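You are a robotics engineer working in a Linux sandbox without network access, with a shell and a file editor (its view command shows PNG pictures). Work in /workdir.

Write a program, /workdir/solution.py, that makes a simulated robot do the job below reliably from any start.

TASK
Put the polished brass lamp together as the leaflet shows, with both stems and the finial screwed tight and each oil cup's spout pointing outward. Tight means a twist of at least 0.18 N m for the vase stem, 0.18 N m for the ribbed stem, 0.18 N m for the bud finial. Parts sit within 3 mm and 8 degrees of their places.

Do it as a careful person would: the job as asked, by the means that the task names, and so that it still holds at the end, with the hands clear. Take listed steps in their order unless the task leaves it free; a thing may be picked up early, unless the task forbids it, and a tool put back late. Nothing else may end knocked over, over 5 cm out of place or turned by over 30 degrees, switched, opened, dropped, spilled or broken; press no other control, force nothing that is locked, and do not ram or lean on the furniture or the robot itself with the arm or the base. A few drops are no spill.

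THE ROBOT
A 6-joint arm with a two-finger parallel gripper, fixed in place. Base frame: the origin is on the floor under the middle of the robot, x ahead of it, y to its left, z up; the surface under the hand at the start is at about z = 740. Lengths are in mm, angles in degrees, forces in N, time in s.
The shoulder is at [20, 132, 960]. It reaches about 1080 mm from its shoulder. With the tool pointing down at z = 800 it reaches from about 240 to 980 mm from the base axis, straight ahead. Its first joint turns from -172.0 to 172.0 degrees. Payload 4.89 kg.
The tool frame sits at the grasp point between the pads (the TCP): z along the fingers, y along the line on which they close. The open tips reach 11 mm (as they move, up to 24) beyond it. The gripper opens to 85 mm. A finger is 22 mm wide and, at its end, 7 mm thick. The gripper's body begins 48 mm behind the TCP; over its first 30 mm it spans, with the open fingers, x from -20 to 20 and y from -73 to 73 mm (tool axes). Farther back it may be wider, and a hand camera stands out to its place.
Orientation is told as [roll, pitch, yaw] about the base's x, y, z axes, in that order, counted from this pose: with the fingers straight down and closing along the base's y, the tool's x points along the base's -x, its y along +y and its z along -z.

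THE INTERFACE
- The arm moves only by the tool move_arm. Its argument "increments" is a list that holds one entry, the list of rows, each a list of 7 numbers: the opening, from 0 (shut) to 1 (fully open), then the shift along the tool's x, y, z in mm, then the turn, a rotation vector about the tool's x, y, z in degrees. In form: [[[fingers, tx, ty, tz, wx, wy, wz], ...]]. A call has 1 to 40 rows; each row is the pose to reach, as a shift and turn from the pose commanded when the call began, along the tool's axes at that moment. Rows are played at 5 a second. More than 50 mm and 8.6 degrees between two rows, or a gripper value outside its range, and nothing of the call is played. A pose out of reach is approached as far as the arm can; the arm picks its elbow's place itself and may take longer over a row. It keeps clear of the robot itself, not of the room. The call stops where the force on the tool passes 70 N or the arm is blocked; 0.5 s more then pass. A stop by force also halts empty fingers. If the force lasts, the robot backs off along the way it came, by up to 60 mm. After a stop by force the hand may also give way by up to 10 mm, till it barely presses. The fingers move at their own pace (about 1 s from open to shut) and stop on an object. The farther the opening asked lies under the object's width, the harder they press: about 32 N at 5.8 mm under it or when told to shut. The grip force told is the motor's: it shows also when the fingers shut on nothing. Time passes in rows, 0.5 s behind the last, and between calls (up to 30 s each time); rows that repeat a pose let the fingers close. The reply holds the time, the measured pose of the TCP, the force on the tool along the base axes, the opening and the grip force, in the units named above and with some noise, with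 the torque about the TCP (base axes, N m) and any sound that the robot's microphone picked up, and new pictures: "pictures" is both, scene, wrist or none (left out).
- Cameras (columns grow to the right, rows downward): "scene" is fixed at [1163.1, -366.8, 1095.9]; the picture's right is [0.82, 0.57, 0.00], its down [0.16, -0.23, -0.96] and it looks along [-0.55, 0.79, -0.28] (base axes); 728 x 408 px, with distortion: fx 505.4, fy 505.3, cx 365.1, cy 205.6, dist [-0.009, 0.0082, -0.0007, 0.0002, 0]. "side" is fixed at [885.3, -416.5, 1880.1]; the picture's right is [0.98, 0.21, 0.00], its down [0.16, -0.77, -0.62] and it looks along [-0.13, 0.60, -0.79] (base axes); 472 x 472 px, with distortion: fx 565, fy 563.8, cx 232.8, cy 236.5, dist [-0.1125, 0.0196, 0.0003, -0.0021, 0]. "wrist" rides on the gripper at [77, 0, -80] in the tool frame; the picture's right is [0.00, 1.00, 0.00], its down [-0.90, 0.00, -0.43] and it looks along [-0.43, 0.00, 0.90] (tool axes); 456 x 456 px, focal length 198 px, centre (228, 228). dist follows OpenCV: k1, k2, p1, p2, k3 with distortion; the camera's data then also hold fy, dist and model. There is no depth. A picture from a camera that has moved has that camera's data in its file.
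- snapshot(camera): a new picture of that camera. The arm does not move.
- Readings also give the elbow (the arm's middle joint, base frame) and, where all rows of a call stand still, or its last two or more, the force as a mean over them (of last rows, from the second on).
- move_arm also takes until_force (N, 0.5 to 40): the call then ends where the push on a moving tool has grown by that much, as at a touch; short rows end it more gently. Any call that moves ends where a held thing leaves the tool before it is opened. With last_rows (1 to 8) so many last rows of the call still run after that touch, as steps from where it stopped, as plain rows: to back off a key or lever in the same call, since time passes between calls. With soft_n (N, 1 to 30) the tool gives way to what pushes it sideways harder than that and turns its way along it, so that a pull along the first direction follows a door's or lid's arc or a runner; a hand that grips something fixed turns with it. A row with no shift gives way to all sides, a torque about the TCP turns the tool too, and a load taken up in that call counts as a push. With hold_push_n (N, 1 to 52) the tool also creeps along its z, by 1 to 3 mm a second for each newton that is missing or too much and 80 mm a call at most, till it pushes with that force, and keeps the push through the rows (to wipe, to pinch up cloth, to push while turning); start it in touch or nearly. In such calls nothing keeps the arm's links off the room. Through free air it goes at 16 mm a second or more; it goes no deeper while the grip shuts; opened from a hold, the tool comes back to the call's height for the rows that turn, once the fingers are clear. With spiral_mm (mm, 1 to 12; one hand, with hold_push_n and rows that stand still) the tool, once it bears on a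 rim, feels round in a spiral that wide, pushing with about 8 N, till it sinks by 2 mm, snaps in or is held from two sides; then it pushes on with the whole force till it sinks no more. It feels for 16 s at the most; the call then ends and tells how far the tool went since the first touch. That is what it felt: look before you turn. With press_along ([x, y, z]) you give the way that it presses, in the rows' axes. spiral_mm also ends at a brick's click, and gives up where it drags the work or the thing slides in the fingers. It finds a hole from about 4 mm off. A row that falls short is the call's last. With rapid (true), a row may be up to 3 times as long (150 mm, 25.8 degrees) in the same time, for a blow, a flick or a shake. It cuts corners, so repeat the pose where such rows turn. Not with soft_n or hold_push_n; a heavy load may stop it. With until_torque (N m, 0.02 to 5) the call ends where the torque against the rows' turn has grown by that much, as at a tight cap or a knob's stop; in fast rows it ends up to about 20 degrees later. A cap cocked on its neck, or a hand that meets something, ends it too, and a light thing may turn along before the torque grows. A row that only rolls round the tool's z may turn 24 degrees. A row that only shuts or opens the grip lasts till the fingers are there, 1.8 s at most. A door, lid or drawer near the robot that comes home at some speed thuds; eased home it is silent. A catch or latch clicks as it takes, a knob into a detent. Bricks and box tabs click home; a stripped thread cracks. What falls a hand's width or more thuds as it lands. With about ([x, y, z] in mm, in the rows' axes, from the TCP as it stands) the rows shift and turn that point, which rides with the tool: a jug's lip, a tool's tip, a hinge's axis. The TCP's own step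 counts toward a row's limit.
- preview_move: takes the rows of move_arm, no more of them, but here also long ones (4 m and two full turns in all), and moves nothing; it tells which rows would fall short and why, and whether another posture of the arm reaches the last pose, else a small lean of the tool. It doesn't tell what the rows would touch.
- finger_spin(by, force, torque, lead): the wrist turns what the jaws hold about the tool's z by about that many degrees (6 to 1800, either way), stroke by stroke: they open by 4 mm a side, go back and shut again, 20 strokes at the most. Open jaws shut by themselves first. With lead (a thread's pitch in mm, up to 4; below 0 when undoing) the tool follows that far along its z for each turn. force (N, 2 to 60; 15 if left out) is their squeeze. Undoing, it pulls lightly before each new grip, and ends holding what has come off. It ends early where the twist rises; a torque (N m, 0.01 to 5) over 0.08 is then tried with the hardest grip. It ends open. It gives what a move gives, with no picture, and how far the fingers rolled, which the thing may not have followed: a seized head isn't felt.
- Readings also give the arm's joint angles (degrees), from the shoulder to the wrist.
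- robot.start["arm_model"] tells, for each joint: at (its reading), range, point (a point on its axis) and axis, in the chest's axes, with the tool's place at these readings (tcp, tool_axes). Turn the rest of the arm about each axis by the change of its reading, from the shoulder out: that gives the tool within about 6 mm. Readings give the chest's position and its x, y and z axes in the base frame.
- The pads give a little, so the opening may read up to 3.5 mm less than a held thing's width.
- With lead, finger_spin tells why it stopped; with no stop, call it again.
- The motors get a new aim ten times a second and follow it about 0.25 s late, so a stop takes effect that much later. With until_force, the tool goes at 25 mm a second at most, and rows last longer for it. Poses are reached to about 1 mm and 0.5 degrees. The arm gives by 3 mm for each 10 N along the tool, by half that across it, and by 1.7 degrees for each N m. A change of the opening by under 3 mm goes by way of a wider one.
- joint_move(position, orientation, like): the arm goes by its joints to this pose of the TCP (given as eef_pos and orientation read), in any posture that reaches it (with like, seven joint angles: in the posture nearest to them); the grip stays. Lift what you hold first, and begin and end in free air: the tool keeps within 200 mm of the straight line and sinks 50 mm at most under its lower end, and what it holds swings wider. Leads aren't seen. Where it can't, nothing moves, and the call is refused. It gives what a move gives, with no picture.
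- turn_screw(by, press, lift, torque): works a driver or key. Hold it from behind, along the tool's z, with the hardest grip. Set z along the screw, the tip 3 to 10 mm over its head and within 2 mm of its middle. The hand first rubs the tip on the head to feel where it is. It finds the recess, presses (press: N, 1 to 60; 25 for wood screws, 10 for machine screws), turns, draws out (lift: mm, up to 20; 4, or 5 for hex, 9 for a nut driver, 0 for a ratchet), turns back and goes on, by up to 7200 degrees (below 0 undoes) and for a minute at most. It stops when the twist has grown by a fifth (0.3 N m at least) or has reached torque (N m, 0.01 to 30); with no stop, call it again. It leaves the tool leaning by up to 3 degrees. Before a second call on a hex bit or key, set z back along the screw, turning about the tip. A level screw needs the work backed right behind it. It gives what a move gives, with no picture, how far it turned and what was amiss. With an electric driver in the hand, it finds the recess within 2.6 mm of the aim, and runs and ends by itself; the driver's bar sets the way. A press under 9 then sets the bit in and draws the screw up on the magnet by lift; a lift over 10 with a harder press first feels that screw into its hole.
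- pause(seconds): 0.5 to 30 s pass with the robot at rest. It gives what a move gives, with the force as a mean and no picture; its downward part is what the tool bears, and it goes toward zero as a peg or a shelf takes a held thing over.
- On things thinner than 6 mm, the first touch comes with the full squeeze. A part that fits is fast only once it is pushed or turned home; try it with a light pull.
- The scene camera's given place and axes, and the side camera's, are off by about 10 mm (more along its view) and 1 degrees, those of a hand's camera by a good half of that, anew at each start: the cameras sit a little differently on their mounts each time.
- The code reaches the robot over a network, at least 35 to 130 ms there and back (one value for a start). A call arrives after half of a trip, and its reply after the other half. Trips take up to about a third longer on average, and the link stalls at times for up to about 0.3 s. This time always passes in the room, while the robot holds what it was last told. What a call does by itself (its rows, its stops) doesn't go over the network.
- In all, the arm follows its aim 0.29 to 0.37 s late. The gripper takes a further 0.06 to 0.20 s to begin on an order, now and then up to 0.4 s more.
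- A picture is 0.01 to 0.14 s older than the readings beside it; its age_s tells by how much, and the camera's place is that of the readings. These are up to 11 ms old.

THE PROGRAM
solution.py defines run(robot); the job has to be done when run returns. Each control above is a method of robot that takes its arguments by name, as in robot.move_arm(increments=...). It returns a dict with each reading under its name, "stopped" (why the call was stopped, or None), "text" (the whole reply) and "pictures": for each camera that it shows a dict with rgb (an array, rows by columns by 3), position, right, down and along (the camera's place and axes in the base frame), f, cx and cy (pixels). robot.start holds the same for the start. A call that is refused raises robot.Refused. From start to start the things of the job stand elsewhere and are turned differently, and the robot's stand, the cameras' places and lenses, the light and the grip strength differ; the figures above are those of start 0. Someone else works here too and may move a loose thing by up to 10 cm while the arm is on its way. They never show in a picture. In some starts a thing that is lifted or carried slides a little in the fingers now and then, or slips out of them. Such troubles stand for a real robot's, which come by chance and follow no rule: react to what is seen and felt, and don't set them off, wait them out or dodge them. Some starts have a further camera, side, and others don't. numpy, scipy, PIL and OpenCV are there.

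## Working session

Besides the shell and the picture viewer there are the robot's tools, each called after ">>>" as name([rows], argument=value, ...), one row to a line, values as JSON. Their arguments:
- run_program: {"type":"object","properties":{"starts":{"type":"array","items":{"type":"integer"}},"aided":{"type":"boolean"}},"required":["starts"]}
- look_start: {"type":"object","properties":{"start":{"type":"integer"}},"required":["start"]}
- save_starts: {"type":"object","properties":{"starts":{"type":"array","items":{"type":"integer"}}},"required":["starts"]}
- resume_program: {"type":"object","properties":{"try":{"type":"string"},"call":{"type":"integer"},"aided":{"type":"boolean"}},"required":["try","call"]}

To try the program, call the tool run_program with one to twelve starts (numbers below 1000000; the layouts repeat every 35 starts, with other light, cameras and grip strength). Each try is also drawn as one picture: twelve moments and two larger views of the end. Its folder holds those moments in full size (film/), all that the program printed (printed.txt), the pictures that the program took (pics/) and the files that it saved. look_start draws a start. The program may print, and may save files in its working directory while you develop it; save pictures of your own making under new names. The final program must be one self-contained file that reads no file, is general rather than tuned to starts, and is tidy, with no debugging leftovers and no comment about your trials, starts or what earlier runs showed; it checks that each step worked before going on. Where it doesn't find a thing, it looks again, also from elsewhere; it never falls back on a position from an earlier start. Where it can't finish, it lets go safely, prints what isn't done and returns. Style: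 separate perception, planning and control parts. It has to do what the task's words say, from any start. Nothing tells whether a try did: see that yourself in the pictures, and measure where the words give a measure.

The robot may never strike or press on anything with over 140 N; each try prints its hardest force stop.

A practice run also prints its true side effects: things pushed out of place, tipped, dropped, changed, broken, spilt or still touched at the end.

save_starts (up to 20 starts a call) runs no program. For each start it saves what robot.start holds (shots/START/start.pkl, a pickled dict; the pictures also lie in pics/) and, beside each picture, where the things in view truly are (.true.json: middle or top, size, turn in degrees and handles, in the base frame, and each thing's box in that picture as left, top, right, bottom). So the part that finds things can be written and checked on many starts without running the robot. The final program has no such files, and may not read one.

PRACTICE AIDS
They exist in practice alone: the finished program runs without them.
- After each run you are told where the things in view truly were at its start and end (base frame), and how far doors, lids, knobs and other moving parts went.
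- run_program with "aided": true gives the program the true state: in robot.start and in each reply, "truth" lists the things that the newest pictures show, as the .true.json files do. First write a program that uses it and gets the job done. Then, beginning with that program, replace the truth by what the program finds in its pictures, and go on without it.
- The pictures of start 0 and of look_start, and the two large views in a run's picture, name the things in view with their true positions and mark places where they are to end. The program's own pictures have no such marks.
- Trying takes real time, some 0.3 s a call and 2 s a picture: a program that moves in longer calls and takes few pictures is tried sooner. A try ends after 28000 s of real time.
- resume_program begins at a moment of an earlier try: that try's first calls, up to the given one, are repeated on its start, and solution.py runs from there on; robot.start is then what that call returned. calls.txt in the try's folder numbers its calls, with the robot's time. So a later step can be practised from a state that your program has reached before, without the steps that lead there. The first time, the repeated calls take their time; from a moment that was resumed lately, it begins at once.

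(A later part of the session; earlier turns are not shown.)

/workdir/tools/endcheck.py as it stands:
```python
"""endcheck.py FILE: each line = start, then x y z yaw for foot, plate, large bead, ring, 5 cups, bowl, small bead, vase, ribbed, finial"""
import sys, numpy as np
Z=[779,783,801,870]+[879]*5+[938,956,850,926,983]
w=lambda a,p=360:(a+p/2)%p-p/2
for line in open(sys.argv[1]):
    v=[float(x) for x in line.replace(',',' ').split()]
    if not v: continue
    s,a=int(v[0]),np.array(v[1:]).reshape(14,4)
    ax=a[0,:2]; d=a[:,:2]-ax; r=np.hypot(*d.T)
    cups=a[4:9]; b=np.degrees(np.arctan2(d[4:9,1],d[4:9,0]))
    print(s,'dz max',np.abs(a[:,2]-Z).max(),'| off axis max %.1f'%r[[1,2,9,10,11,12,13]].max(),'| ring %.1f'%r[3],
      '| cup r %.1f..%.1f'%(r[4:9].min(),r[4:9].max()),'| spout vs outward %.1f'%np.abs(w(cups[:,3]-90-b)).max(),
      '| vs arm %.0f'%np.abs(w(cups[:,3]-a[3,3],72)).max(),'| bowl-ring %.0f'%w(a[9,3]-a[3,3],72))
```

View /workdir/tmp/ends027.png

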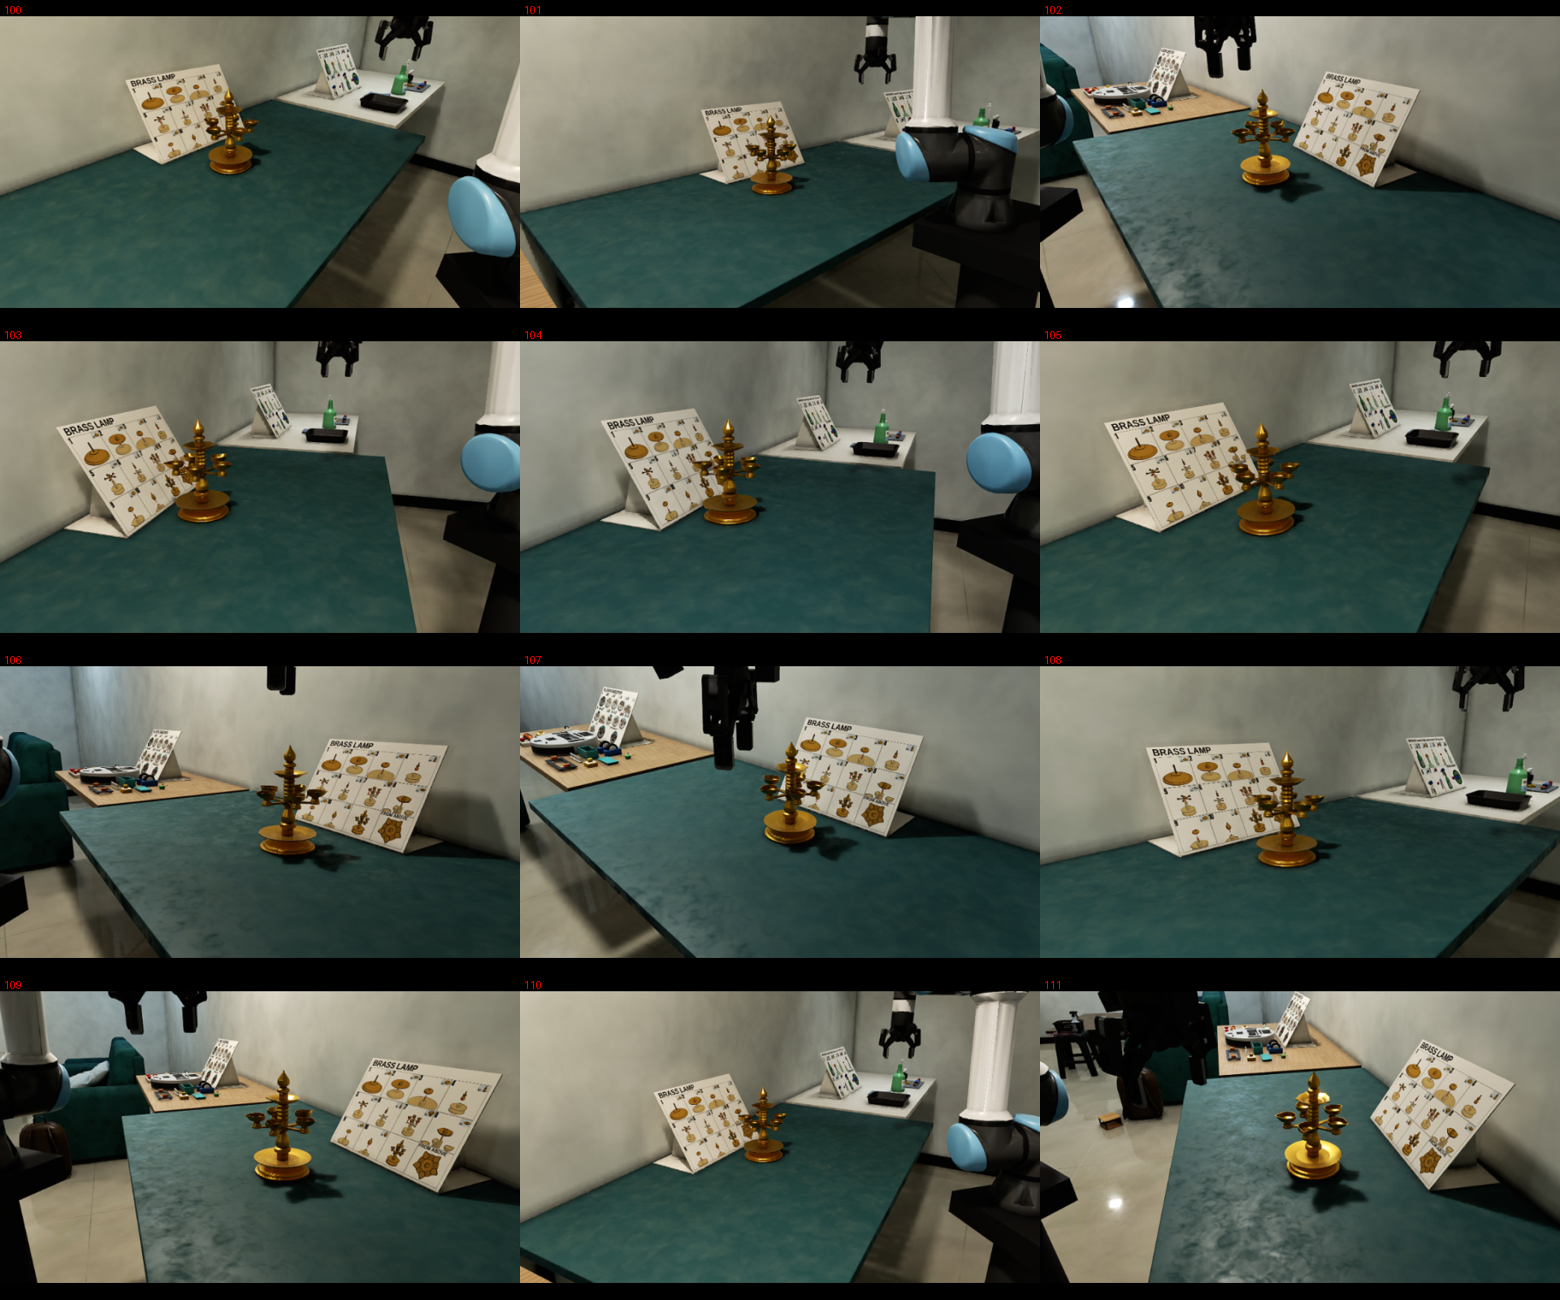

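>>> run_program(starts=[112,113,114,115,116,117,118,119,120,121,122,123])

```text
start 112: the program ran to its end; ended at 1330 s after 401 calls; force stops 0; side effects: none; picture: runs/028_start112/film.png
truly, at the start (base frame, mm): lamp foot middle [582.0, -281.0, 779.0], turned 141.0 degrees; drip plate middle [548.0, -57.0, 751.0], turned -103.0 degrees; large bead middle [730.0, 94.0, 747.0], turned 0.0 degrees; five-armed ring middle [766.0, -72.0, 751.0], turned -80.0 degrees; oil cup middle [597.0, -579.0, 754.0], turned -31.0 degrees; oil cup middle [565.0, -453.0, 754.0], turned 21.0 degrees; oil cup middle [726.0, -507.0, 754.0], turned 7.0 degrees; oil cup middle [532.0, -677.0, 754.0], turned 62.0 degrees; oil cup middle [854.0, -577.0, 754.0], turned 155.0 degrees; lipped bowl middle [758.0, -334.0, 752.0], turned 137.0 degrees; small bead middle [862.0, -684.0, 746.0], turned 18.0 degrees; vase stem middle [502.0, 83.0, 781.0], turned 84.0 degrees; ribbed stem middle [882.0, 187.0, 785.0], turned -34.0 degrees; bud finial middle [748.0, -435.0, 761.0], turned 60.0 degrees
truly, at the end (base frame, mm): lamp foot middle [582.0, -281.0, 779.0], turned 140.0 degrees; drip plate middle [582.0, -281.0, 783.0], turned -124.0 degrees; large bead middle [582.0, -282.0, 801.0], turned -41.0 degrees; five-armed ring middle [578.0, -277.0, 870.0], turned -133.0 degrees; oil cup middle [595.0, -351.0, 879.0], turned 11.0 degrees; oil cup middle [530.0, -234.0, 879.0], turned -132.0 degrees; oil cup middle [520.0, -316.0, 879.0], turned -61.0 degrees; oil cup middle [653.0, -290.0, 879.0], turned 84.0 degrees; oil cup middle [612.0, -218.0, 879.0], turned 155.0 degrees; lipped bowl middle [582.0, -281.0, 938.0], turned 158.0 degrees;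 small bead middle [582.0, -282.0, 956.0], turned -68.0 degrees; vase stem middle [582.0, -281.0, 850.0], turned 28.0 degrees; ribbed stem middle [582.0, -281.0, 926.0], turned -108.0 degrees; bud finial middle [582.0, -281.0, 983.0], turned 29.0 degrees
The vase stem is screwed down to 0.50 N m.
The ribbed stem is screwed down to 0.50 N m.
Looking again: something has been moved near the lipped bowl
Looking again: something has been moved near the bud finial
The bud finial is screwed down to 0.48 N m.
The lamp is together.

start 113: the program ran to its end; ended at 1211 s after 391 calls; force stops 0; side effects: none; picture: runs/028_start113/film.png
truly, at the start (base frame, mm): lamp foot middle [635.0, 455.0, 779.0], turned 4.0 degrees; drip plate middle [322.0, 495.0, 751.0], turned 120.0 degrees; large bead middle [250.0, 626.0, 747.0], turned -168.0 degrees; five-armed ring middle [491.0, 655.0, 751.0], turned -30.0 degrees; oil cup middle [448.0, 402.0, 754.0], turned -109.0 degrees; oil cup middle [520.0, 257.0, 754.0], turned 138.0 degrees; oil cup middle [934.0, 333.0, 754.0], turned 42.0 degrees; oil cup middle [912.0, 106.0, 754.0], turned -150.0 degrees; oil cup middle [882.0, 238.0, 754.0], turned -35.0 degrees; lipped bowl middle [750.0, 46.0, 752.0], turned 138.0 degrees; small bead middle [598.0, 272.0, 746.0], turned -154.0 degrees; vase stem middle [249.0, 733.0, 781.0], turned 47.0 degrees; ribbed stem middle [413.0, 872.0, 785.0], turned 175.0 degrees; bud finial middle [663.0, 166.0, 761.0], turned 48.0 degrees
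truly, at the end (base frame, mm): lamp foot middle [635.0, 454.0, 779.0], turned 4.0 degrees; drip plate middle [636.0, 455.0, 783.0], turned 102.0 degrees; large bead middle [636.0, 454.0, 801.0], turned 162.0 degrees; five-armed ring middle [630.0, 452.0, 870.0], turned -63.0 degrees; oil cup middle [586.0, 504.0, 879.0], turned -135.0 degrees; oil cup middle [668.0, 518.0, 879.0], turned 154.0 degrees; oil cup middle [705.0, 444.0, 879.0], turned 81.0 degrees; oil cup middle [573.0, 422.0, 879.0], turned -63.0 degrees; oil cup middle [647.0, 385.0, 879.0], turned 9.0 degrees; lipped bowl middle [635.0, 454.0, 938.0], turned 151.0 degrees; small bead middle [635.0, 455.0, 956.0], turned -148.0 degrees; vase stem middle [635.0, 454.0, 850.0], turned -16.0 degrees; ribbed stem middle [635.0, 454.0, 926.0], turned 122.0 degrees; bud finial middle [635.0, 454.0, 983.0], turned 29.0 degrees
The vase stem is screwed down to 0.50 N m.
The ribbed stem is screwed down to 0.50 N m.
The bud finial is screwed down to 0.50 N m.
The lamp is together.

start 114: the program ran to its end; ended at 1316 s after 393 calls; force stops 0; side effects: none; picture: runs/028_start114/film.png
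truly, at the start (base frame, mm): lamp foot middle [778.0, 463.0, 779.0], turned -46.0 degrees; drip plate middle [408.0, 438.0, 751.0], turned 146.0 degrees; large bead middle [298.0, 568.0, 747.0], turned -8.0 degrees; five-armed ring middle [608.0, 599.0, 751.0], turned -152.0 degrees; oil cup middle [698.0, 364.0, 754.0], turned -37.0 degrees; oil cup middle [787.0, 256.0, 754.0], turned -46.0 degrees; oil cup middle [1054.0, 288.0, 754.0], turned -38.0 degrees; oil cup middle [885.0, 141.0, 754.0], turned -48.0 degrees; oil cup middle [894.0, 235.0, 754.0], turned 34.0 degrees; lipped bowl middle [578.0, 285.0, 752.0], turned -2.0 degrees; small bead middle [946.0, 353.0, 746.0], turned -49.0 degrees; vase stem middle [384.0, 749.0, 781.0], turned -166.0 degrees; ribbed stem middle [455.0, 652.0, 785.0], turned -86.0 degrees; bud finial middle [827.0, 333.0, 761.0], turned 72.0 degrees
truly, at the end (base frame, mm): lamp foot middle [760.0, 451.0, 779.0], turned -44.0 degrees; drip plate middle [761.0, 451.0, 783.0], turned 137.0 degrees; large bead middle [761.0, 451.0, 801.0], turned -39.0 degrees; five-armed ring middle [756.0, 456.0, 870.0], turned -141.0 degrees; oil cup middle [799.0, 509.0, 879.0], turned 147.0 degrees; oil cup middle [695.0, 425.0, 879.0], turned -69.0 degrees; oil cup middle [829.0, 432.0, 879.0], turned 75.0 degrees; oil cup middle [764.0, 380.0, 879.0], turned 3.0 degrees; oil cup middle [716.0, 505.0, 879.0], turned -142.0 degrees; lipped bowl middle [760.0, 452.0, 938.0], turned 4.0 degrees; small bead middle [759.0, 451.0, 956.0], turned -62.0 degrees; vase stem middle [760.0, 451.0, 850.0], turned 139.0 degrees; ribbed stem middle [760.0, 451.0, 926.0], turned -140.0 degrees; bud finial middle [760.0, 451.0, 983.0], turned 33.0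 degrees
The vase stem is screwed down to 0.50 N m.
The ribbed stem is screwed down to 0.50 N m.
The bud finial is screwed down to 0.43 N m.
The lamp is together.

start 115: the program ran to its end; ended at 1260 s after 370 calls; force stops 0; side effects: none; picture: runs/028_start115/film.png
truly, at the start (base frame, mm): lamp foot middle [350.0, 468.0, 779.0], turned -142.0 degrees; drip plate middle [504.0, 363.0, 751.0], turned -43.0 degrees; large bead middle [290.0, 784.0, 747.0], turned 0.0 degrees; five-armed ring middle [577.0, 551.0, 751.0], turned -49.0 degrees; oil cup middle [799.0, 609.0, 754.0], turned -148.0 degrees; oil cup middle [1042.0, 244.0, 754.0], turned 179.0 degrees; oil cup middle [842.0, 395.0, 754.0], turned -89.0 degrees; oil cup middle [799.0, 205.0, 754.0], turned 29.0 degrees; oil cup middle [726.0, 327.0, 754.0], turned 111.0 degrees; lipped bowl middle [572.0, 214.0, 752.0], turned 47.0 degrees; small bead middle [814.0, 315.0, 746.0], turned 67.0 degrees; vase stem middle [431.0, 614.0, 781.0], turned -93.0 degrees; ribbed stem middle [407.0, 704.0, 785.0], turned 179.0 degrees; bud finial middle [880.0, 457.0, 761.0], turned 154.0 degrees
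truly, at the end (base frame, mm): lamp foot middle [349.0, 468.0, 779.0], turned -143.0 degrees; drip plate middle [349.0, 468.0, 783.0], turned -25.0 degrees; large bead middle [348.0, 468.0, 801.0], turned -20.0 degrees; five-armed ring middle [345.0, 464.0, 870.0], turned -48.0 degrees; oil cup middle [288.0, 503.0, 879.0], turned -121.0 degrees; oil cup middle [364.0, 537.0, 879.0], turned 168.0 degrees; oil cup middle [297.0, 421.0, 879.0], turned -48.0 degrees; oil cup middle [420.0, 476.0, 879.0], turned 96.0 degrees; oil cup middle [378.0, 403.0, 879.0], turned 24.0 degrees; lipped bowl middle [350.0, 468.0, 938.0], turned 99.0 degrees; small bead middle [350.0, 468.0, 956.0], turned 97.0 degrees; vase stem middle [349.0, 468.0, 850.0], turned -114.0 degrees; ribbed stem middle [349.0, 468.0, 926.0], turned 143.0 degrees; bud finial middle [349.0, 468.0, 983.0], turned 152.0 degrees
The vase stem is screwed down to 0.50 N m.
The ribbed stem is screwed down to 0.50 N m.
The bud finial is screwed down to 0.40 N m.
The lamp is together.

start 116: the program ran to its end; ended at 1159 s after 360 calls; force stops 0; side effects: none; picture: runs/028_start116/film.png
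truly, at the start (base frame, mm): lamp foot middle [469.0, 282.0, 779.0], turned 106.0 degrees; drip plate middle [410.0, 541.0, 751.0], turned 55.0 degrees; large bead middle [356.0, 859.0, 747.0], turned 44.0 degrees; five-armed ring middle [546.0, 656.0, 751.0], turned -45.0 degrees; oil cup middle [623.0, 376.0, 754.0], turned 166.0 degrees; oil cup middle [549.0, 429.0, 754.0], turned -43.0 degrees; oil cup middle [929.0, 279.0, 754.0], turned -7.0 degrees; oil cup middle [735.0, 256.0, 754.0], turned -83.0 degrees; oil cup middle [585.0, 170.0, 754.0], turned -172.0 degrees; lipped bowl middle [830.0, 66.0, 752.0], turned -21.0 degrees; small bead middle [725.0, 35.0, 746.0], turned -130.0 degrees; vase stem middle [322.0, 356.0, 781.0], turned -49.0 degrees; ribbed stem middle [286.0, 642.0, 785.0], turned 74.0 degrees; bud finial middle [670.0, 453.0, 761.0], turned 53.0 degrees
truly, at the end (base frame, mm): lamp foot middle [469.0, 282.0, 779.0], turned 106.0 degrees; drip plate middle [469.0, 281.0, 783.0], turned 25.0 degrees; large bead middle [470.0, 282.0, 801.0], turned 4.0 degrees; five-armed ring middle [463.0, 280.0, 870.0], turned -71.0 degrees; oil cup middle [511.0, 339.0, 879.0], turned 145.0 degrees; oil cup middle [537.0, 261.0, 879.0], turned 73.0 degrees; oil cup middle [471.0, 211.0, 879.0], turned 0.0 degrees; oil cup middle [403.0, 259.0, 879.0], turned -71.0 degrees; oil cup middle [428.0, 338.0, 879.0], turned -143.0 degrees; lipped bowl middle [469.0, 282.0, 938.0], turned 5.0 degrees; small bead middle [469.0, 282.0, 956.0], turned -101.0 degrees; vase stem middle [469.0, 282.0, 850.0], turned -95.0 degrees; ribbed stem middle [469.0, 282.0, 926.0], turned -6.0 degrees; bud finial middle [469.0, 282.0, 983.0], turned 10.0 degrees
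The vase stem is screwed down to 0.50 N m.
The ribbed stem is screwed down to 0.50 N m.
The bud finial is screwed down to 0.48 N m.
The lamp is together.

start 117: the program ran to its end; ended at 1501 s after 485 calls; force stops 0; side effects: none; picture: runs/028_start117/film.png
truly, at the start (base frame, mm): lamp foot middle [745.0, 466.0, 779.0], turned 132.0 degrees; drip plate middle [388.0, 443.0, 751.0], turned 113.0 degrees; large bead middle [283.0, 769.0, 747.0], turned 95.0 degrees; five-armed ring middle [599.0, 621.0, 751.0], turned -107.0 degrees; oil cup middle [509.0, 367.0, 754.0], turned 138.0 degrees; oil cup middle [862.0, 122.0, 754.0], turned -8.0 degrees; oil cup middle [785.0, 301.0, 754.0], turned 50.0 degrees; oil cup middle [908.0, 197.0, 754.0], turned -15.0 degrees; oil cup middle [708.0, 327.0, 754.0], turned -130.0 degrees; lipped bowl middle [929.0, 366.0, 752.0], turned 177.0 degrees; small bead middle [701.0, 16.0, 746.0], turned 147.0 degrees; vase stem middle [397.0, 789.0, 781.0], turned 54.0 degrees; ribbed stem middle [449.0, 660.0, 785.0], turned 99.0 degrees; bud finial middle [617.0, 242.0, 761.0], turned -53.0 degrees
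truly, at the end (base frame, mm): lamp foot middle [745.0, 466.0, 779.0], turned 130.0 degrees; drip plate middle [745.0, 466.0, 783.0], turned 100.0 degrees; large bead middle [745.0, 465.0, 801.0], turned 53.0 degrees; five-armed ring middle [741.0, 471.0, 870.0], turned -136.0 degrees; oil cup middle [814.0, 453.0, 879.0], turned 76.0 degrees; oil cup middle [696.0, 517.0, 879.0], turned -137.0 degrees; oil cup middle [778.0, 528.0, 879.0], turned 151.0 degrees; oil cup middle [754.0, 396.0, 879.0], turned 8.0 degrees; oil cup middle [682.0, 435.0, 879.0], turned -64.0 degrees; lipped bowl middle [745.0, 466.0, 938.0], turned -134.0 degrees; small bead middle [744.0, 466.0, 956.0], turned -175.0 degrees; vase stem middle [745.0, 466.0, 850.0], turned 2.0 degrees; ribbed stem middle [745.0, 466.0, 926.0], turned 60.0 degrees; bud finial middle [745.0, 466.0, 983.0], turned -74.0 degrees
The vase stem is screwed down to 0.38 N m.
The ribbed stem is screwed down to 0.40 N m.
Looking again: the part has slipped in the fingers, or out of them
Looking again: the oil cup is not under the hand
Looking again: the part has slipped in the fingers, or out of them
The bud finial is screwed down to 0.33 N m.
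The lamp is together.

start 118: the program ran to its end; ended at 1228 s after 372 calls; force stops 0; side effects: none; picture: runs/028_start118/film.png
truly, at the start (base frame, mm): lamp foot middle [643.0, 507.0, 779.0], turned -66.0 degrees; drip plate middle [364.0, 546.0, 751.0], turned -37.0 degrees; large bead middle [423.0, 844.0, 747.0], turned 142.0 degrees; five-armed ring middle [492.0, 672.0, 751.0], turned -51.0 degrees; oil cup middle [482.0, 466.0, 754.0], turned 137.0 degrees; oil cup middle [778.0, 305.0, 754.0], turned -105.0 degrees; oil cup middle [924.0, 316.0, 754.0], turned 107.0 degrees; oil cup middle [804.0, 384.0, 754.0], turned -129.0 degrees; oil cup middle [1009.0, 223.0, 754.0], turned 68.0 degrees; lipped bowl middle [611.0, 271.0, 752.0], turned 165.0 degrees; small bead middle [840.0, 206.0, 746.0], turned 159.0 degrees; vase stem middle [227.0, 775.0, 781.0], turned 140.0 degrees; ribbed stem middle [235.0, 661.0, 785.0], turned -18.0 degrees; bud finial middle [850.0, 480.0, 761.0], turned -18.0 degrees
truly, at the end (base frame, mm): lamp foot middle [643.0, 507.0, 779.0], turned -67.0 degrees; drip plate middle [643.0, 507.0, 783.0], turned -57.0 degrees; large bead middle [643.0, 507.0, 801.0], turned 110.0 degrees; five-armed ring middle [638.0, 505.0, 870.0], turned -60.0 degrees; oil cup middle [658.0, 439.0, 879.0], turned 12.0 degrees; oil cup middle [582.0, 472.0, 879.0], turned -60.0 degrees; oil cup middle [671.0, 572.0, 879.0], turned 156.0 degrees; oil cup middle [590.0, 554.0, 879.0], turned -132.0 degrees; oil cup middle [713.0, 501.0, 879.0], turned 84.0 degrees; lipped bowl middle [643.0, 508.0, 938.0], turned 159.0 degrees; small bead middle [642.0, 508.0, 956.0], turned -174.0 degrees; vase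 stem middle [643.0, 507.0, 850.0], turned 81.0 degrees; ribbed stem middle [643.0, 507.0, 926.0], turned -70.0 degrees; bud finial middle [643.0, 507.0, 983.0], turned -32.0 degrees
The vase stem is screwed down to 0.50 N m.
The ribbed stem is screwed down to 0.50 N m.
The bud finial is screwed down to 0.43 N m.
The lamp is together.

start 119: the program ran to its end; ended at 1481 s after 489 calls; force stops 0; side effects: none; picture: runs/028_start119/film.png
truly, at the start (base frame, mm): lamp foot middle [429.0, 310.0, 779.0], turned 90.0 degrees; drip plate middle [311.0, 488.0, 751.0], turned 121.0 degrees; large bead middle [217.0, 586.0, 747.0], turned 123.0 degrees; five-armed ring middle [492.0, 662.0, 751.0], turned -54.0 degrees; oil cup middle [573.0, 405.0, 754.0], turned -150.0 degrees; oil cup middle [698.0, 318.0, 754.0], turned 121.0 degrees; oil cup middle [664.0, 239.0, 754.0], turned 66.0 degrees; oil cup middle [881.0, 315.0, 754.0], turned 47.0 degrees; oil cup middle [829.0, 180.0, 754.0], turned 144.0 degrees; lipped bowl middle [714.0, 440.0, 752.0], turned 126.0 degrees; small bead middle [811.0, 350.0, 746.0], turned -54.0 degrees; vase stem middle [274.0, 766.0, 781.0], turned 120.0 degrees; ribbed stem middle [241.0, 830.0, 785.0], turned -93.0 degrees; bud finial middle [731.0, 146.0, 761.0], turned -148.0 degrees
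truly, at the end (base frame, mm): lamp foot middle [429.0, 310.0, 779.0], turned 90.0 degrees; drip plate middle [429.0, 310.0, 783.0], turned 97.0 degrees; large bead middle [430.0, 309.0, 801.0], turned 82.0 degrees; five-armed ring middle [423.0, 308.0, 870.0], turned -70.0 degrees; oil cup middle [386.0, 365.0, 879.0], turned -143.0 degrees; oil cup middle [363.0, 286.0, 879.0], turned -70.0 degrees; oil cup middle [431.0, 239.0, 879.0], turned 2.0 degrees; oil cup middle [497.0, 290.0, 879.0], turned 73.0 degrees; oil cup middle [469.0, 368.0, 879.0], turned 145.0 degrees; lipped bowl middle [430.0, 311.0, 938.0], turned 149.0 degrees; small bead middle [430.0, 310.0, 956.0], turned -46.0 degrees; vase stem middle [429.0, 310.0, 850.0], turned 57.0 degrees; ribbed stem middle [429.0, 310.0, 926.0], turned -159.0 degrees; bud finial middle [429.0, 310.0, 983.0], turned -161.0 degrees
Looking again: the drip plate is not under the hand
The vase stem is screwed down to 0.50 N m.
The ribbed stem is screwed down to 0.50 N m.
Looking again: the part has slipped in the fingers, or out of them
Looking again: the lipped bowl did not come to its seat
The bud finial is screwed down to 0.50 N m.
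The lamp is together.

start 120: the program ran to its end; ended at 1256 s after 394 calls; force stops 0; side effects: none; picture: runs/028_start120/film.png
truly, at the start (base frame, mm): lamp foot middle [733.0, 408.0, 779.0], turned 137.0 degrees; drip plate middle [358.0, 438.0, 751.0], turned 65.0 degrees; large bead middle [297.0, 594.0, 747.0], turned -87.0 degrees; five-armed ring middle [456.0, 750.0, 751.0], turned -114.0 degrees; oil cup middle [555.0, 292.0, 754.0], turned 22.0 degrees; oil cup middle [641.0, 265.0, 754.0], turned 114.0 degrees; oil cup middle [841.0, 205.0, 754.0], turned -55.0 degrees; oil cup middle [560.0, 422.0, 754.0], turned 166.0 degrees; oil cup middle [555.0, 151.0, 754.0], turned 27.0 degrees; lipped bowl middle [971.0, 238.0, 752.0], turned -61.0 degrees; small bead middle [651.0, 127.0, 746.0], turned 68.0 degrees; vase stem middle [358.0, 641.0, 781.0], turned 61.0 degrees; ribbed stem middle [195.0, 488.0, 785.0], turned -25.0 degrees; bud finial middle [734.0, 49.0, 761.0], turned 77.0 degrees
truly, at the end (base frame, mm): lamp foot middle [698.0, 455.0, 779.0], turned 137.0 degrees; drip plate middle [699.0, 455.0, 783.0], turned 45.0 degrees; large bead middle [698.0, 455.0, 801.0], turned -115.0 degrees; five-armed ring middle [695.0, 460.0, 870.0], turned -144.0 degrees; oil cup middle [765.0, 433.0, 879.0], turned 71.0 degrees; oil cup middle [740.0, 512.0, 879.0], turned 144.0 degrees; oil cup middle [631.0, 433.0, 879.0], turned -73.0 degrees; oil cup middle [699.0, 385.0, 879.0], turned 0.0 degrees; oil cup middle [657.0, 512.0, 879.0], turned -145.0 degrees; lipped bowl middle [698.0, 455.0, 938.0], turned -68.0 degrees; small bead middle [697.0, 455.0, 956.0], turned 102.0 degrees; vase stem middle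 [698.0, 455.0, 850.0], turned 11.0 degrees; ribbed stem middle [698.0, 455.0, 926.0], turned -79.0 degrees; bud finial middle [698.0, 455.0, 983.0], turned 74.0 degrees
The vase stem is screwed down to 0.50 N m.
The ribbed stem is screwed down to 0.50 N m.
Looking again: the part has slipped in the fingers, or out of them
The bud finial is screwed down to 0.50 N m.
The lamp is together.

start 121: the program ran to its end; ended at 1138 s after 328 calls; force stops 0; side effects: none; picture: runs/028_start121/film.png
truly, at the start (base frame, mm): lamp foot middle [523.0, 575.0, 779.0], turned 2.0 degrees; drip plate middle [245.0, 551.0, 751.0], turned 151.0 degrees; large bead middle [75.0, 670.0, 747.0], turned 8.0 degrees; five-armed ring middle [361.0, 771.0, 751.0], turned 47.0 degrees; oil cup middle [465.0, 280.0, 754.0], turned 173.0 degrees; oil cup middle [574.0, 365.0, 754.0], turned 173.0 degrees; oil cup middle [595.0, 258.0, 754.0], turned 105.0 degrees; oil cup middle [470.0, 168.0, 754.0], turned 62.0 degrees; oil cup middle [747.0, 449.0, 754.0], turned -177.0 degrees; lipped bowl middle [361.0, 429.0, 752.0], turned 93.0 degrees; small bead middle [727.0, 241.0, 746.0], turned 104.0 degrees; vase stem middle [89.0, 757.0, 781.0], turned 37.0 degrees; ribbed stem middle [272.0, 865.0, 785.0], turned 154.0 degrees; bud finial middle [878.0, 255.0, 761.0], turned 34.0 degrees
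truly, at the end (base frame, mm): lamp foot middle [523.0, 575.0, 779.0], turned 2.0 degrees; drip plate middle [524.0, 575.0, 783.0], turned 132.0 degrees; large bead middle [524.0, 575.0, 801.0], turned -32.0 degrees; five-armed ring middle [526.0, 569.0, 870.0], turned 21.0 degrees; oil cup middle [469.0, 531.0, 879.0], turned -51.0 degrees; oil cup middle [541.0, 644.0, 879.0], turned 165.0 degrees; oil cup middle [549.0, 509.0, 879.0], turned 20.0 degrees; oil cup middle [594.0, 579.0, 879.0], turned 94.0 degrees; oil cup middle [464.0, 613.0, 879.0], turned -123.0 degrees; lipped bowl middle [524.0, 575.0, 938.0], turned 96.0 degrees; small bead middle [524.0, 575.0, 956.0], turned 131.0 degrees; vase stem middle [523.0, 575.0, 850.0], turned -25.0 degrees; ribbed stem middle [523.0, 575.0, 926.0], turned 100.0 degrees; bud finial middle [523.0, 575.0, 983.0], turned 33.0 degrees
The vase stem is screwed down to 0.50 N m.
The ribbed stem is screwed down to 0.50 N m.
The bud finial is screwed down to 0.50 N m.
The lamp is together.

start 122: the program ran to its end; ended at 1301 s after 411 calls; force stops 0; side effects: none; picture: runs/028_start122/film.png
truly, at the start (base frame, mm): lamp foot middle [378.0, 432.0, 779.0], turned -163.0 degrees; drip plate middle [231.0, 609.0, 751.0], turned 146.0 degrees; large bead middle [82.0, 674.0, 747.0], turned 100.0 degrees; five-armed ring middle [426.0, 807.0, 751.0], turned -38.0 degrees; oil cup middle [575.0, 611.0, 754.0], turned -171.0 degrees; oil cup middle [819.0, 423.0, 754.0], turned -148.0 degrees; oil cup middle [634.0, 294.0, 754.0], turned 98.0 degrees; oil cup middle [462.0, 643.0, 754.0], turned 178.0 degrees; oil cup middle [639.0, 414.0, 754.0], turned -79.0 degrees; lipped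 bowl middle [879.0, 538.0, 752.0], turned -72.0 degrees; small bead middle [909.0, 394.0, 746.0], turned -167.0 degrees; vase stem middle [344.0, 940.0, 781.0], turned 121.0 degrees; ribbed stem middle [75.0, 770.0, 785.0], turned 96.0 degrees; bud finial middle [621.0, 679.0, 761.0], turned -137.0 degrees
truly, at the end (base frame, mm): lamp foot middle [378.0, 432.0, 779.0], turned -164.0 degrees; drip plate middle [378.0, 431.0, 783.0], turned 124.0 degrees; large bead middle [378.0, 432.0, 801.0], turned 59.0 degrees; five-armed ring middle [373.0, 428.0, 870.0], turned -52.0 degrees; oil cup middle [397.0, 500.0, 879.0], turned 164.0 degrees; oil cup middle [319.0, 471.0, 879.0], turned -124.0 degrees; oil cup middle [448.0, 435.0, 879.0], turned 92.0 degrees; oil cup middle [402.0, 365.0, 879.0], turned 21.0 degrees; oil cup middle [323.0, 388.0, 879.0], turned -52.0 degrees; lipped bowl middle [379.0, 432.0, 938.0], turned -48.0 degrees; small bead middle [378.0, 432.0, 956.0], turned -141.0 degrees; vase stem middle [378.0, 432.0, 850.0], turned 71.0 degrees; ribbed stem middle [378.0, 432.0, 926.0], turned 33.0 degrees; bud finial middle [378.0, 432.0, 983.0], turned -167.0 degrees
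The vase stem is screwed down to 0.50 N m.
The ribbed stem is screwed down to 0.50 N m.
Looking again: the part has slipped in the fingers, or out of them
The bud finial is screwed down to 0.43 N m.
The lamp is together.

start 123: the program ran to its end; ended at 1216 s after 372 calls; force stops 0; side effects: none; picture: runs/028_start123/film.png
truly, at the start (base frame, mm): lamp foot middle [734.0, -83.0, 779.0], turned -99.0 degrees; drip plate middle [497.0, 71.0, 751.0], turned 57.0 degrees; large bead middle [720.0, 138.0, 747.0], turned 7.0 degrees; five-armed ring middle [893.0, 258.0, 751.0], turned 120.0 degrees; oil cup middle [551.0, -219.0, 754.0], turned 109.0 degrees; oil cup middle [734.0, -412.0, 754.0], turned 36.0 degrees; oil cup middle [735.0, -310.0, 754.0], turned 13.0 degrees; oil cup middle [741.0, -221.0, 754.0], turned -160.0 degrees; oil cup middle [594.0, -129.0, 754.0], turned -23.0 degrees; lipped bowl middle [754.0, -530.0, 752.0], turned 74.0 degrees; small bead middle [851.0, -272.0, 746.0], turned 126.0 degrees; vase stem middle [437.0, 223.0, 781.0], turned 126.0 degrees; ribbed stem middle [687.0, 272.0, 785.0], turned 37.0 degrees; bud finial middle [892.0, -361.0, 761.0], turned -135.0 degrees
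truly, at the end (base frame, mm): lamp foot middle [734.0, -84.0, 779.0], turned -99.0 degrees; drip plate middle [734.0, -84.0, 783.0], turned 51.0 degrees; large bead middle [734.0, -84.0, 801.0], turned -20.0 degrees; five-armed ring middle [740.0, -82.0, 870.0], turned 106.0 degrees; oil cup middle [802.0, -66.0, 879.0], turned 106.0 degrees; oil cup middle [690.0, -140.0, 879.0], turned -39.0 degrees; oil cup middle [773.0, -143.0, 879.0], turned 34.0 degrees; oil cup middle [668.0, -60.0, 879.0], turned -111.0 degrees; oil cup middle [737.0, -14.0, 879.0], turned 178.0 degrees; lipped bowl middle [734.0, -83.0, 938.0], turned 110.0 degrees; small bead middle [734.0, -84.0, 956.0], turned 136.0 degrees; vase stem middle [734.0, -84.0, 850.0], turned 71.0 degrees; ribbed stem middle [734.0, -84.0, 926.0], turned -19.0 degrees; bud finial middle [734.0, -84.0, 983.0], turned -158.0 degrees
The vase stem is screwed down to 0.50 N m.
The ribbed stem is screwed down to 0.50 N m.
The bud finial is screwed down to 0.50 N m.
The lamp is together.
```

```bash
cd /workdir && cat > tmp/end028.txt <<'EOF'
112 582 -281 779 140, 582 -281 783 -124, 582 -282 801 -41, 578 -277 870 -133, 595 -351 879 11, 530 -234 879 -132, 520 -316 879 -61, 653 -290 879 84, 612 -218 879 155, 582 -281 938 158, 582 -282 956 -68, 582 -281 850 28, 582 -281 926 -108, 582 -281 983 29
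113 635 454 779 4, 636 455 783 102, 636 454 801 162, 630 452 870 -63, 586 504 879 -135, 668 518 879 154, 705 444 879 81, 573 422 879 -63, 647 385 879 9, 635 454 938 151, 635 455 956 -148, 635 454 850 -16, 635 454 926 122, 635 454 983 29
114 760 451 779 -44, 761 451 783 137, 761 451 801 -39, 756 456 870 -141, 799 509 879 147, 695 425 879 -69, 829 432 879 75, 764 380 879 3, 716 505 879 -142, 760 452 938 4, 759 451 956 -62, 760 451 850 139, 760 451 926 -140, 760 451 983 33
115 349 468 779 -143, 349 468 783 -25, 348 468 801 -20, 345 464 870 -48, 288 503 879 -121, 364 537 879 168, 297 421 879 -48, 420 476 879 96, 378 403 879 24, 350 468 938 99, 350 468 956 97, 349 468 850 -114, 349 468 926 143, 349 468 983 152
116 469 282 779 106, 469 281 783 25, 470 282 801 4, 463 280 870 -71, 511 339 879 145, 537 261 879 73, 471 211 879 0, 403 259 879 -71, 428 338 879 -143, 469 282 938 5, 469 282 956 -101, 469 282 850 -95, 469 282 926 -6, 469 282 983 10
117 745 466 779 130, 745 466 783 100, 745 465 801 53, 741 471 870 -136, 814 453 879 76, 696 517 879 -137, 778 528 879 151, 754 396 879 8, 682 435 879 -64, 745 466 938 -134, 744 466 956 -175, 745 466 850 2, 745 466 926 60, 745 466 983 -74
118 643 507 779 -67, 643 507 783 -57, 643 507 801 110, 638 505 870 -60, 658 439 879 12, 582 472 879 -60, 671 572 879 156, 590 554 879 -132, 713 501 879 84, 643 508 938 159, 642 508 956 -174, 643 507 850 81, 643 507 926 -70, 643 507 983 -32
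119 429 310 779 90, 429 310 783 97, 430 309 801 82, 423 308 870 -70, 386 365 879 -143, 363 286 879 -70, 431 239 879 2, 497 290 879 73, 469 368 879 145, 430 311 938 149, 430 310 956 -46, 429 310 850 57, 429 310 926 -159, 429 310 983 -161
120 698 455 779 137, 699 455 783 45, 698 455 801 -115, 695 460 870 -144, 765 433 879 71, 740 512 879 144, 631 433 879 -73, 699 385 879 0, 657 512 879 -145, 698 455 938 -68, 697 455 956 102, 698 455 850 11, 698 455 926 -79, 698 455 983 74
121 523 575 779 2, 524 575 783 132, 524 575 801 -32, 526 569 870 21, 469 531 879 -51, 541 644 879 165, 549 509 879 20, 594 579 879 94, 464 613 879 -123, 524 575 938 96, 524 575 956 131, 523 575 850 -25, 523 575 926 100, 523 575 983 33
122 378 432 779 -164, 378 431 783 124, 378 432 801 59, 373 428 870 -52, 397 500 879 164, 319 471 879 -124, 448 435 879 92, 402 365 879 21, 323 388 879 -52, 379 432 938 -48, 378 432 956 -141, 378 432 850 71, 378 432 926 33, 378 432 983 -167
123 734 -84 779 -99, 734 -84 783 51, 734 -84 801 -20, 740 -82 870 106, 802 -66 879 106, 690 -140 879 -39, 773 -143 879 34, 668 -60 879 -111, 737 -14 879 178, 734 -83 938 110, 734 -84 956 136, 734 -84 850 71, 734 -84 926 -19, 734 -84 983 -158
EOF
python tools/endcheck.py tmp/end028.txt
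cat > tools/ends.py <<'EOF'
import glob,sys
from PIL import Image, ImageDraw
ims=[]
for d in sorted(glob.glob(f'/workdir/runs/{sys.argv[1]}_start*')):
    im=Image.open(sorted(glob.glob(d+'/film/*.png'))[-1]).convert('RGB').resize((480,300))
    ImageDraw.Draw(im).text((4,2),d.split('start')[-1],fill='red'); ims.append(im)
M=Image.new('RGB',(480*3,300*((len(ims)+2)//3)))
for k,i in enumerate(ims): M.paste(i,(480*(k%3),300*(k//3)))
M.save(f'/workdir/tmp/ends{sys.argv[1]}.png')
EOF
python tools/ends.py 028; ls runs/028_start119/pics | wc -l; ls runs/028_start119/pics | tail -30 | tr '\n' ' '; tail -130 runs/028_start119/calls.txt | awk '{printf "%s:%s:%s ", $1,$2,substr($4,1,4)}'
```

```text
112 dz max 0.0 | off axis max 1.0 | ring 5.7 | cup r 69.8..71.6 | spout vs outward 1.2 | vs arm 1 | bowl-ring 3
113 dz max 0.0 | off axis max 1.4 | ring 5.4 | cup r 69.8..72.0 | spout vs outward 1.3 | vs arm 1 | bowl-ring -2
114 dz max 0.0 | off axis max 1.0 | ring 6.4 | cup r 69.7..71.6 | spout vs outward 1.2 | vs arm 1 | bowl-ring 1
115 dz max 0.0 | off axis max 1.0 | ring 5.7 | cup r 70.1..71.4 | spout vs outward 1.2 | vs arm 1 | bowl-ring 3
116 dz max 0.0 | off axis max 1.0 | ring 6.3 | cup r 69.4..71.2 | spout vs outward 1.6 | vs arm 1 | bowl-ring 4
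117 dz max 0.0 | off axis max 1.0 | ring 6.4 | cup r 70.2..70.7 | spout vs outward 3.3 | vs arm 4 | bowl-ring 2
118 dz max 0.0 | off axis max 1.4 | ring 5.4 | cup r 69.6..70.8 | spout vs outward 1.1 | vs arm 0 | bowl-ring 3
119 dz max 0.0 | off axis max 1.4 | ring 6.3 | cup r 69.8..71.0 | spout vs outward 1.0 | vs arm 1 | bowl-ring 3
120 dz max 0.0 | off axis max 1.0 | ring 5.8 | cup r 70.0..70.8 | spout vs outward 1.2 | vs arm 1 | bowl-ring 4
121 dz max 0.0 | off axis max 1.0 | ring 6.7 | cup r 69.7..71.3 | spout vs outward 1.5 | vs arm 1 | bowl-ring 3
122 dz max 0.0 | off axis max 1.0 | ring 6.4 | cup r 70.1..71.2 | spout vs outward 1.3 | vs arm 1 | bowl-ring 4
123 dz max 0.0 | off axis max 1.0 | ring 6.3 | cup r 70.1..71.2 | spout vs outward 1.2 | vs arm 1 | bowl-ring 4
226
454_wrist.json 454_wrist.png 457_wrist.json 457_wrist.png 477_wrist.json 477_wrist.png 479_wrist.json 479_wrist.png 482_wrist.json 482_wrist.png 496_wrist.json 496_wrist.png 499_wrist.json 499_wrist.png 502_wrist.json 502_wrist.png 526_wrist.json 526_wrist.png 528_wrist.json 528_wrist.png 530_wrist.json 530_wrist.png 532_wrist.json 532_wrist.png 534_wrist.json 534_wrist.png 536_wrist.json 536_wrist.png 538_wrist.json 538_wrist.png 360:1044.0:move 361:1044.2:snap 362:1046.6:move 363:1050.3:move 364:1050.4:snap 365:1052.9:move 366:1054.4:move 367:1055.8:move 368:1057.3:move 369:1059.1:move 370:1061.0:move 371:1066.4:move 372:1067.9:move 373:1069.3:move 374:1070.8:move 375:1072.2:move 376:1077.7:move 377:1082.1:move 378:1083.6:move 379:1085.5:move 380:1090.7:move 381:1093.0:move 382:1094.8:move 383:1096.5:move 384:1098.8:move 385:1103.1:move 386:1105.2:move 387:1105.3:snap 388:1107.7:move 389:1107.9:snap 390:1110.2:move 391:1110.4:snap 392:1112.7:move 393:1112.9:snap 394:1118.1:move 395:1118.3:snap 396:1120.7:move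 397:1120.8:snap 398:1123.4:move 399:1123.7:snap 400:1126.1:move 401:1126.2:snap 402:1131.1:move 403:1131.2:snap 404:1133.3:move 405:1133.5:snap 406:1136.8:move 407:1136.9:snap 408:1139.5:move 409:1143.4:move 410:1143.6:snap 411:1146.1:move 412:1147.5:move 413:1149.6:move 414:1151.5:move 415:1156.7:move 416:1158.5:move 417:1160.0:move 418:1161.5:move 419:1163.1:move 420:1164.6:move 421:1166.0:move 422:1167.5:move 423:1172.9:move 424:1180.2:move 425:1181.9:move 426:1184.0:move 427:1188.9:move 428:1191.1:move 429:1191.3:snap 430:1196.1:move 431:1196.2:snap 432:1198.7:move 433:1202.4:move 434:1202.5:snap 435:1204.8:move 436:1206.3:move 437:1207.8:move 438:1209.7:move 439:1211.5:move 440:1217.5:move 441:1219.2:move 442:1220.7:move 443:1224.5:move 444:1226.6:move 445:1228.5:move 446:1230.4:move 447:1232.4:move 448:1232.6:snap 449:1236.4:move 450:1236.5:snap 451:1239.4:move 452:1241.2:move 453:1241.4:snap 454:1245.1:move 455:1246.5:move 456:1248.0:move 457:1249.9:move 458:1251.7:move 459:1257.8:move 460:1259.7:move 461:1261.3:move 462:1262.8:move 463:1264.2:move 464:1265.7:move 465:1267.2:move 466:1269.6:move 467:1273.8:move 468:1341.5:fing 469:1407.6:fing 470:1447.5:fing 471:1449.7:move 472:1451.8:move 473:1453.7:move 474:1455.7:move 475:1455.9:snap 476:1459.9:move 477:1460.1:snap 478:1463.1:move 479:1463.3:snap 480:1466.6:move 481:1466.7:snap 482:1468.7:move 483:1468.8:snap 484:1471.9:move 485:1472.1:snap 486:1474.2:move 487:1474.3:snap 488:1476.0:move 489:1480.7:move 
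```

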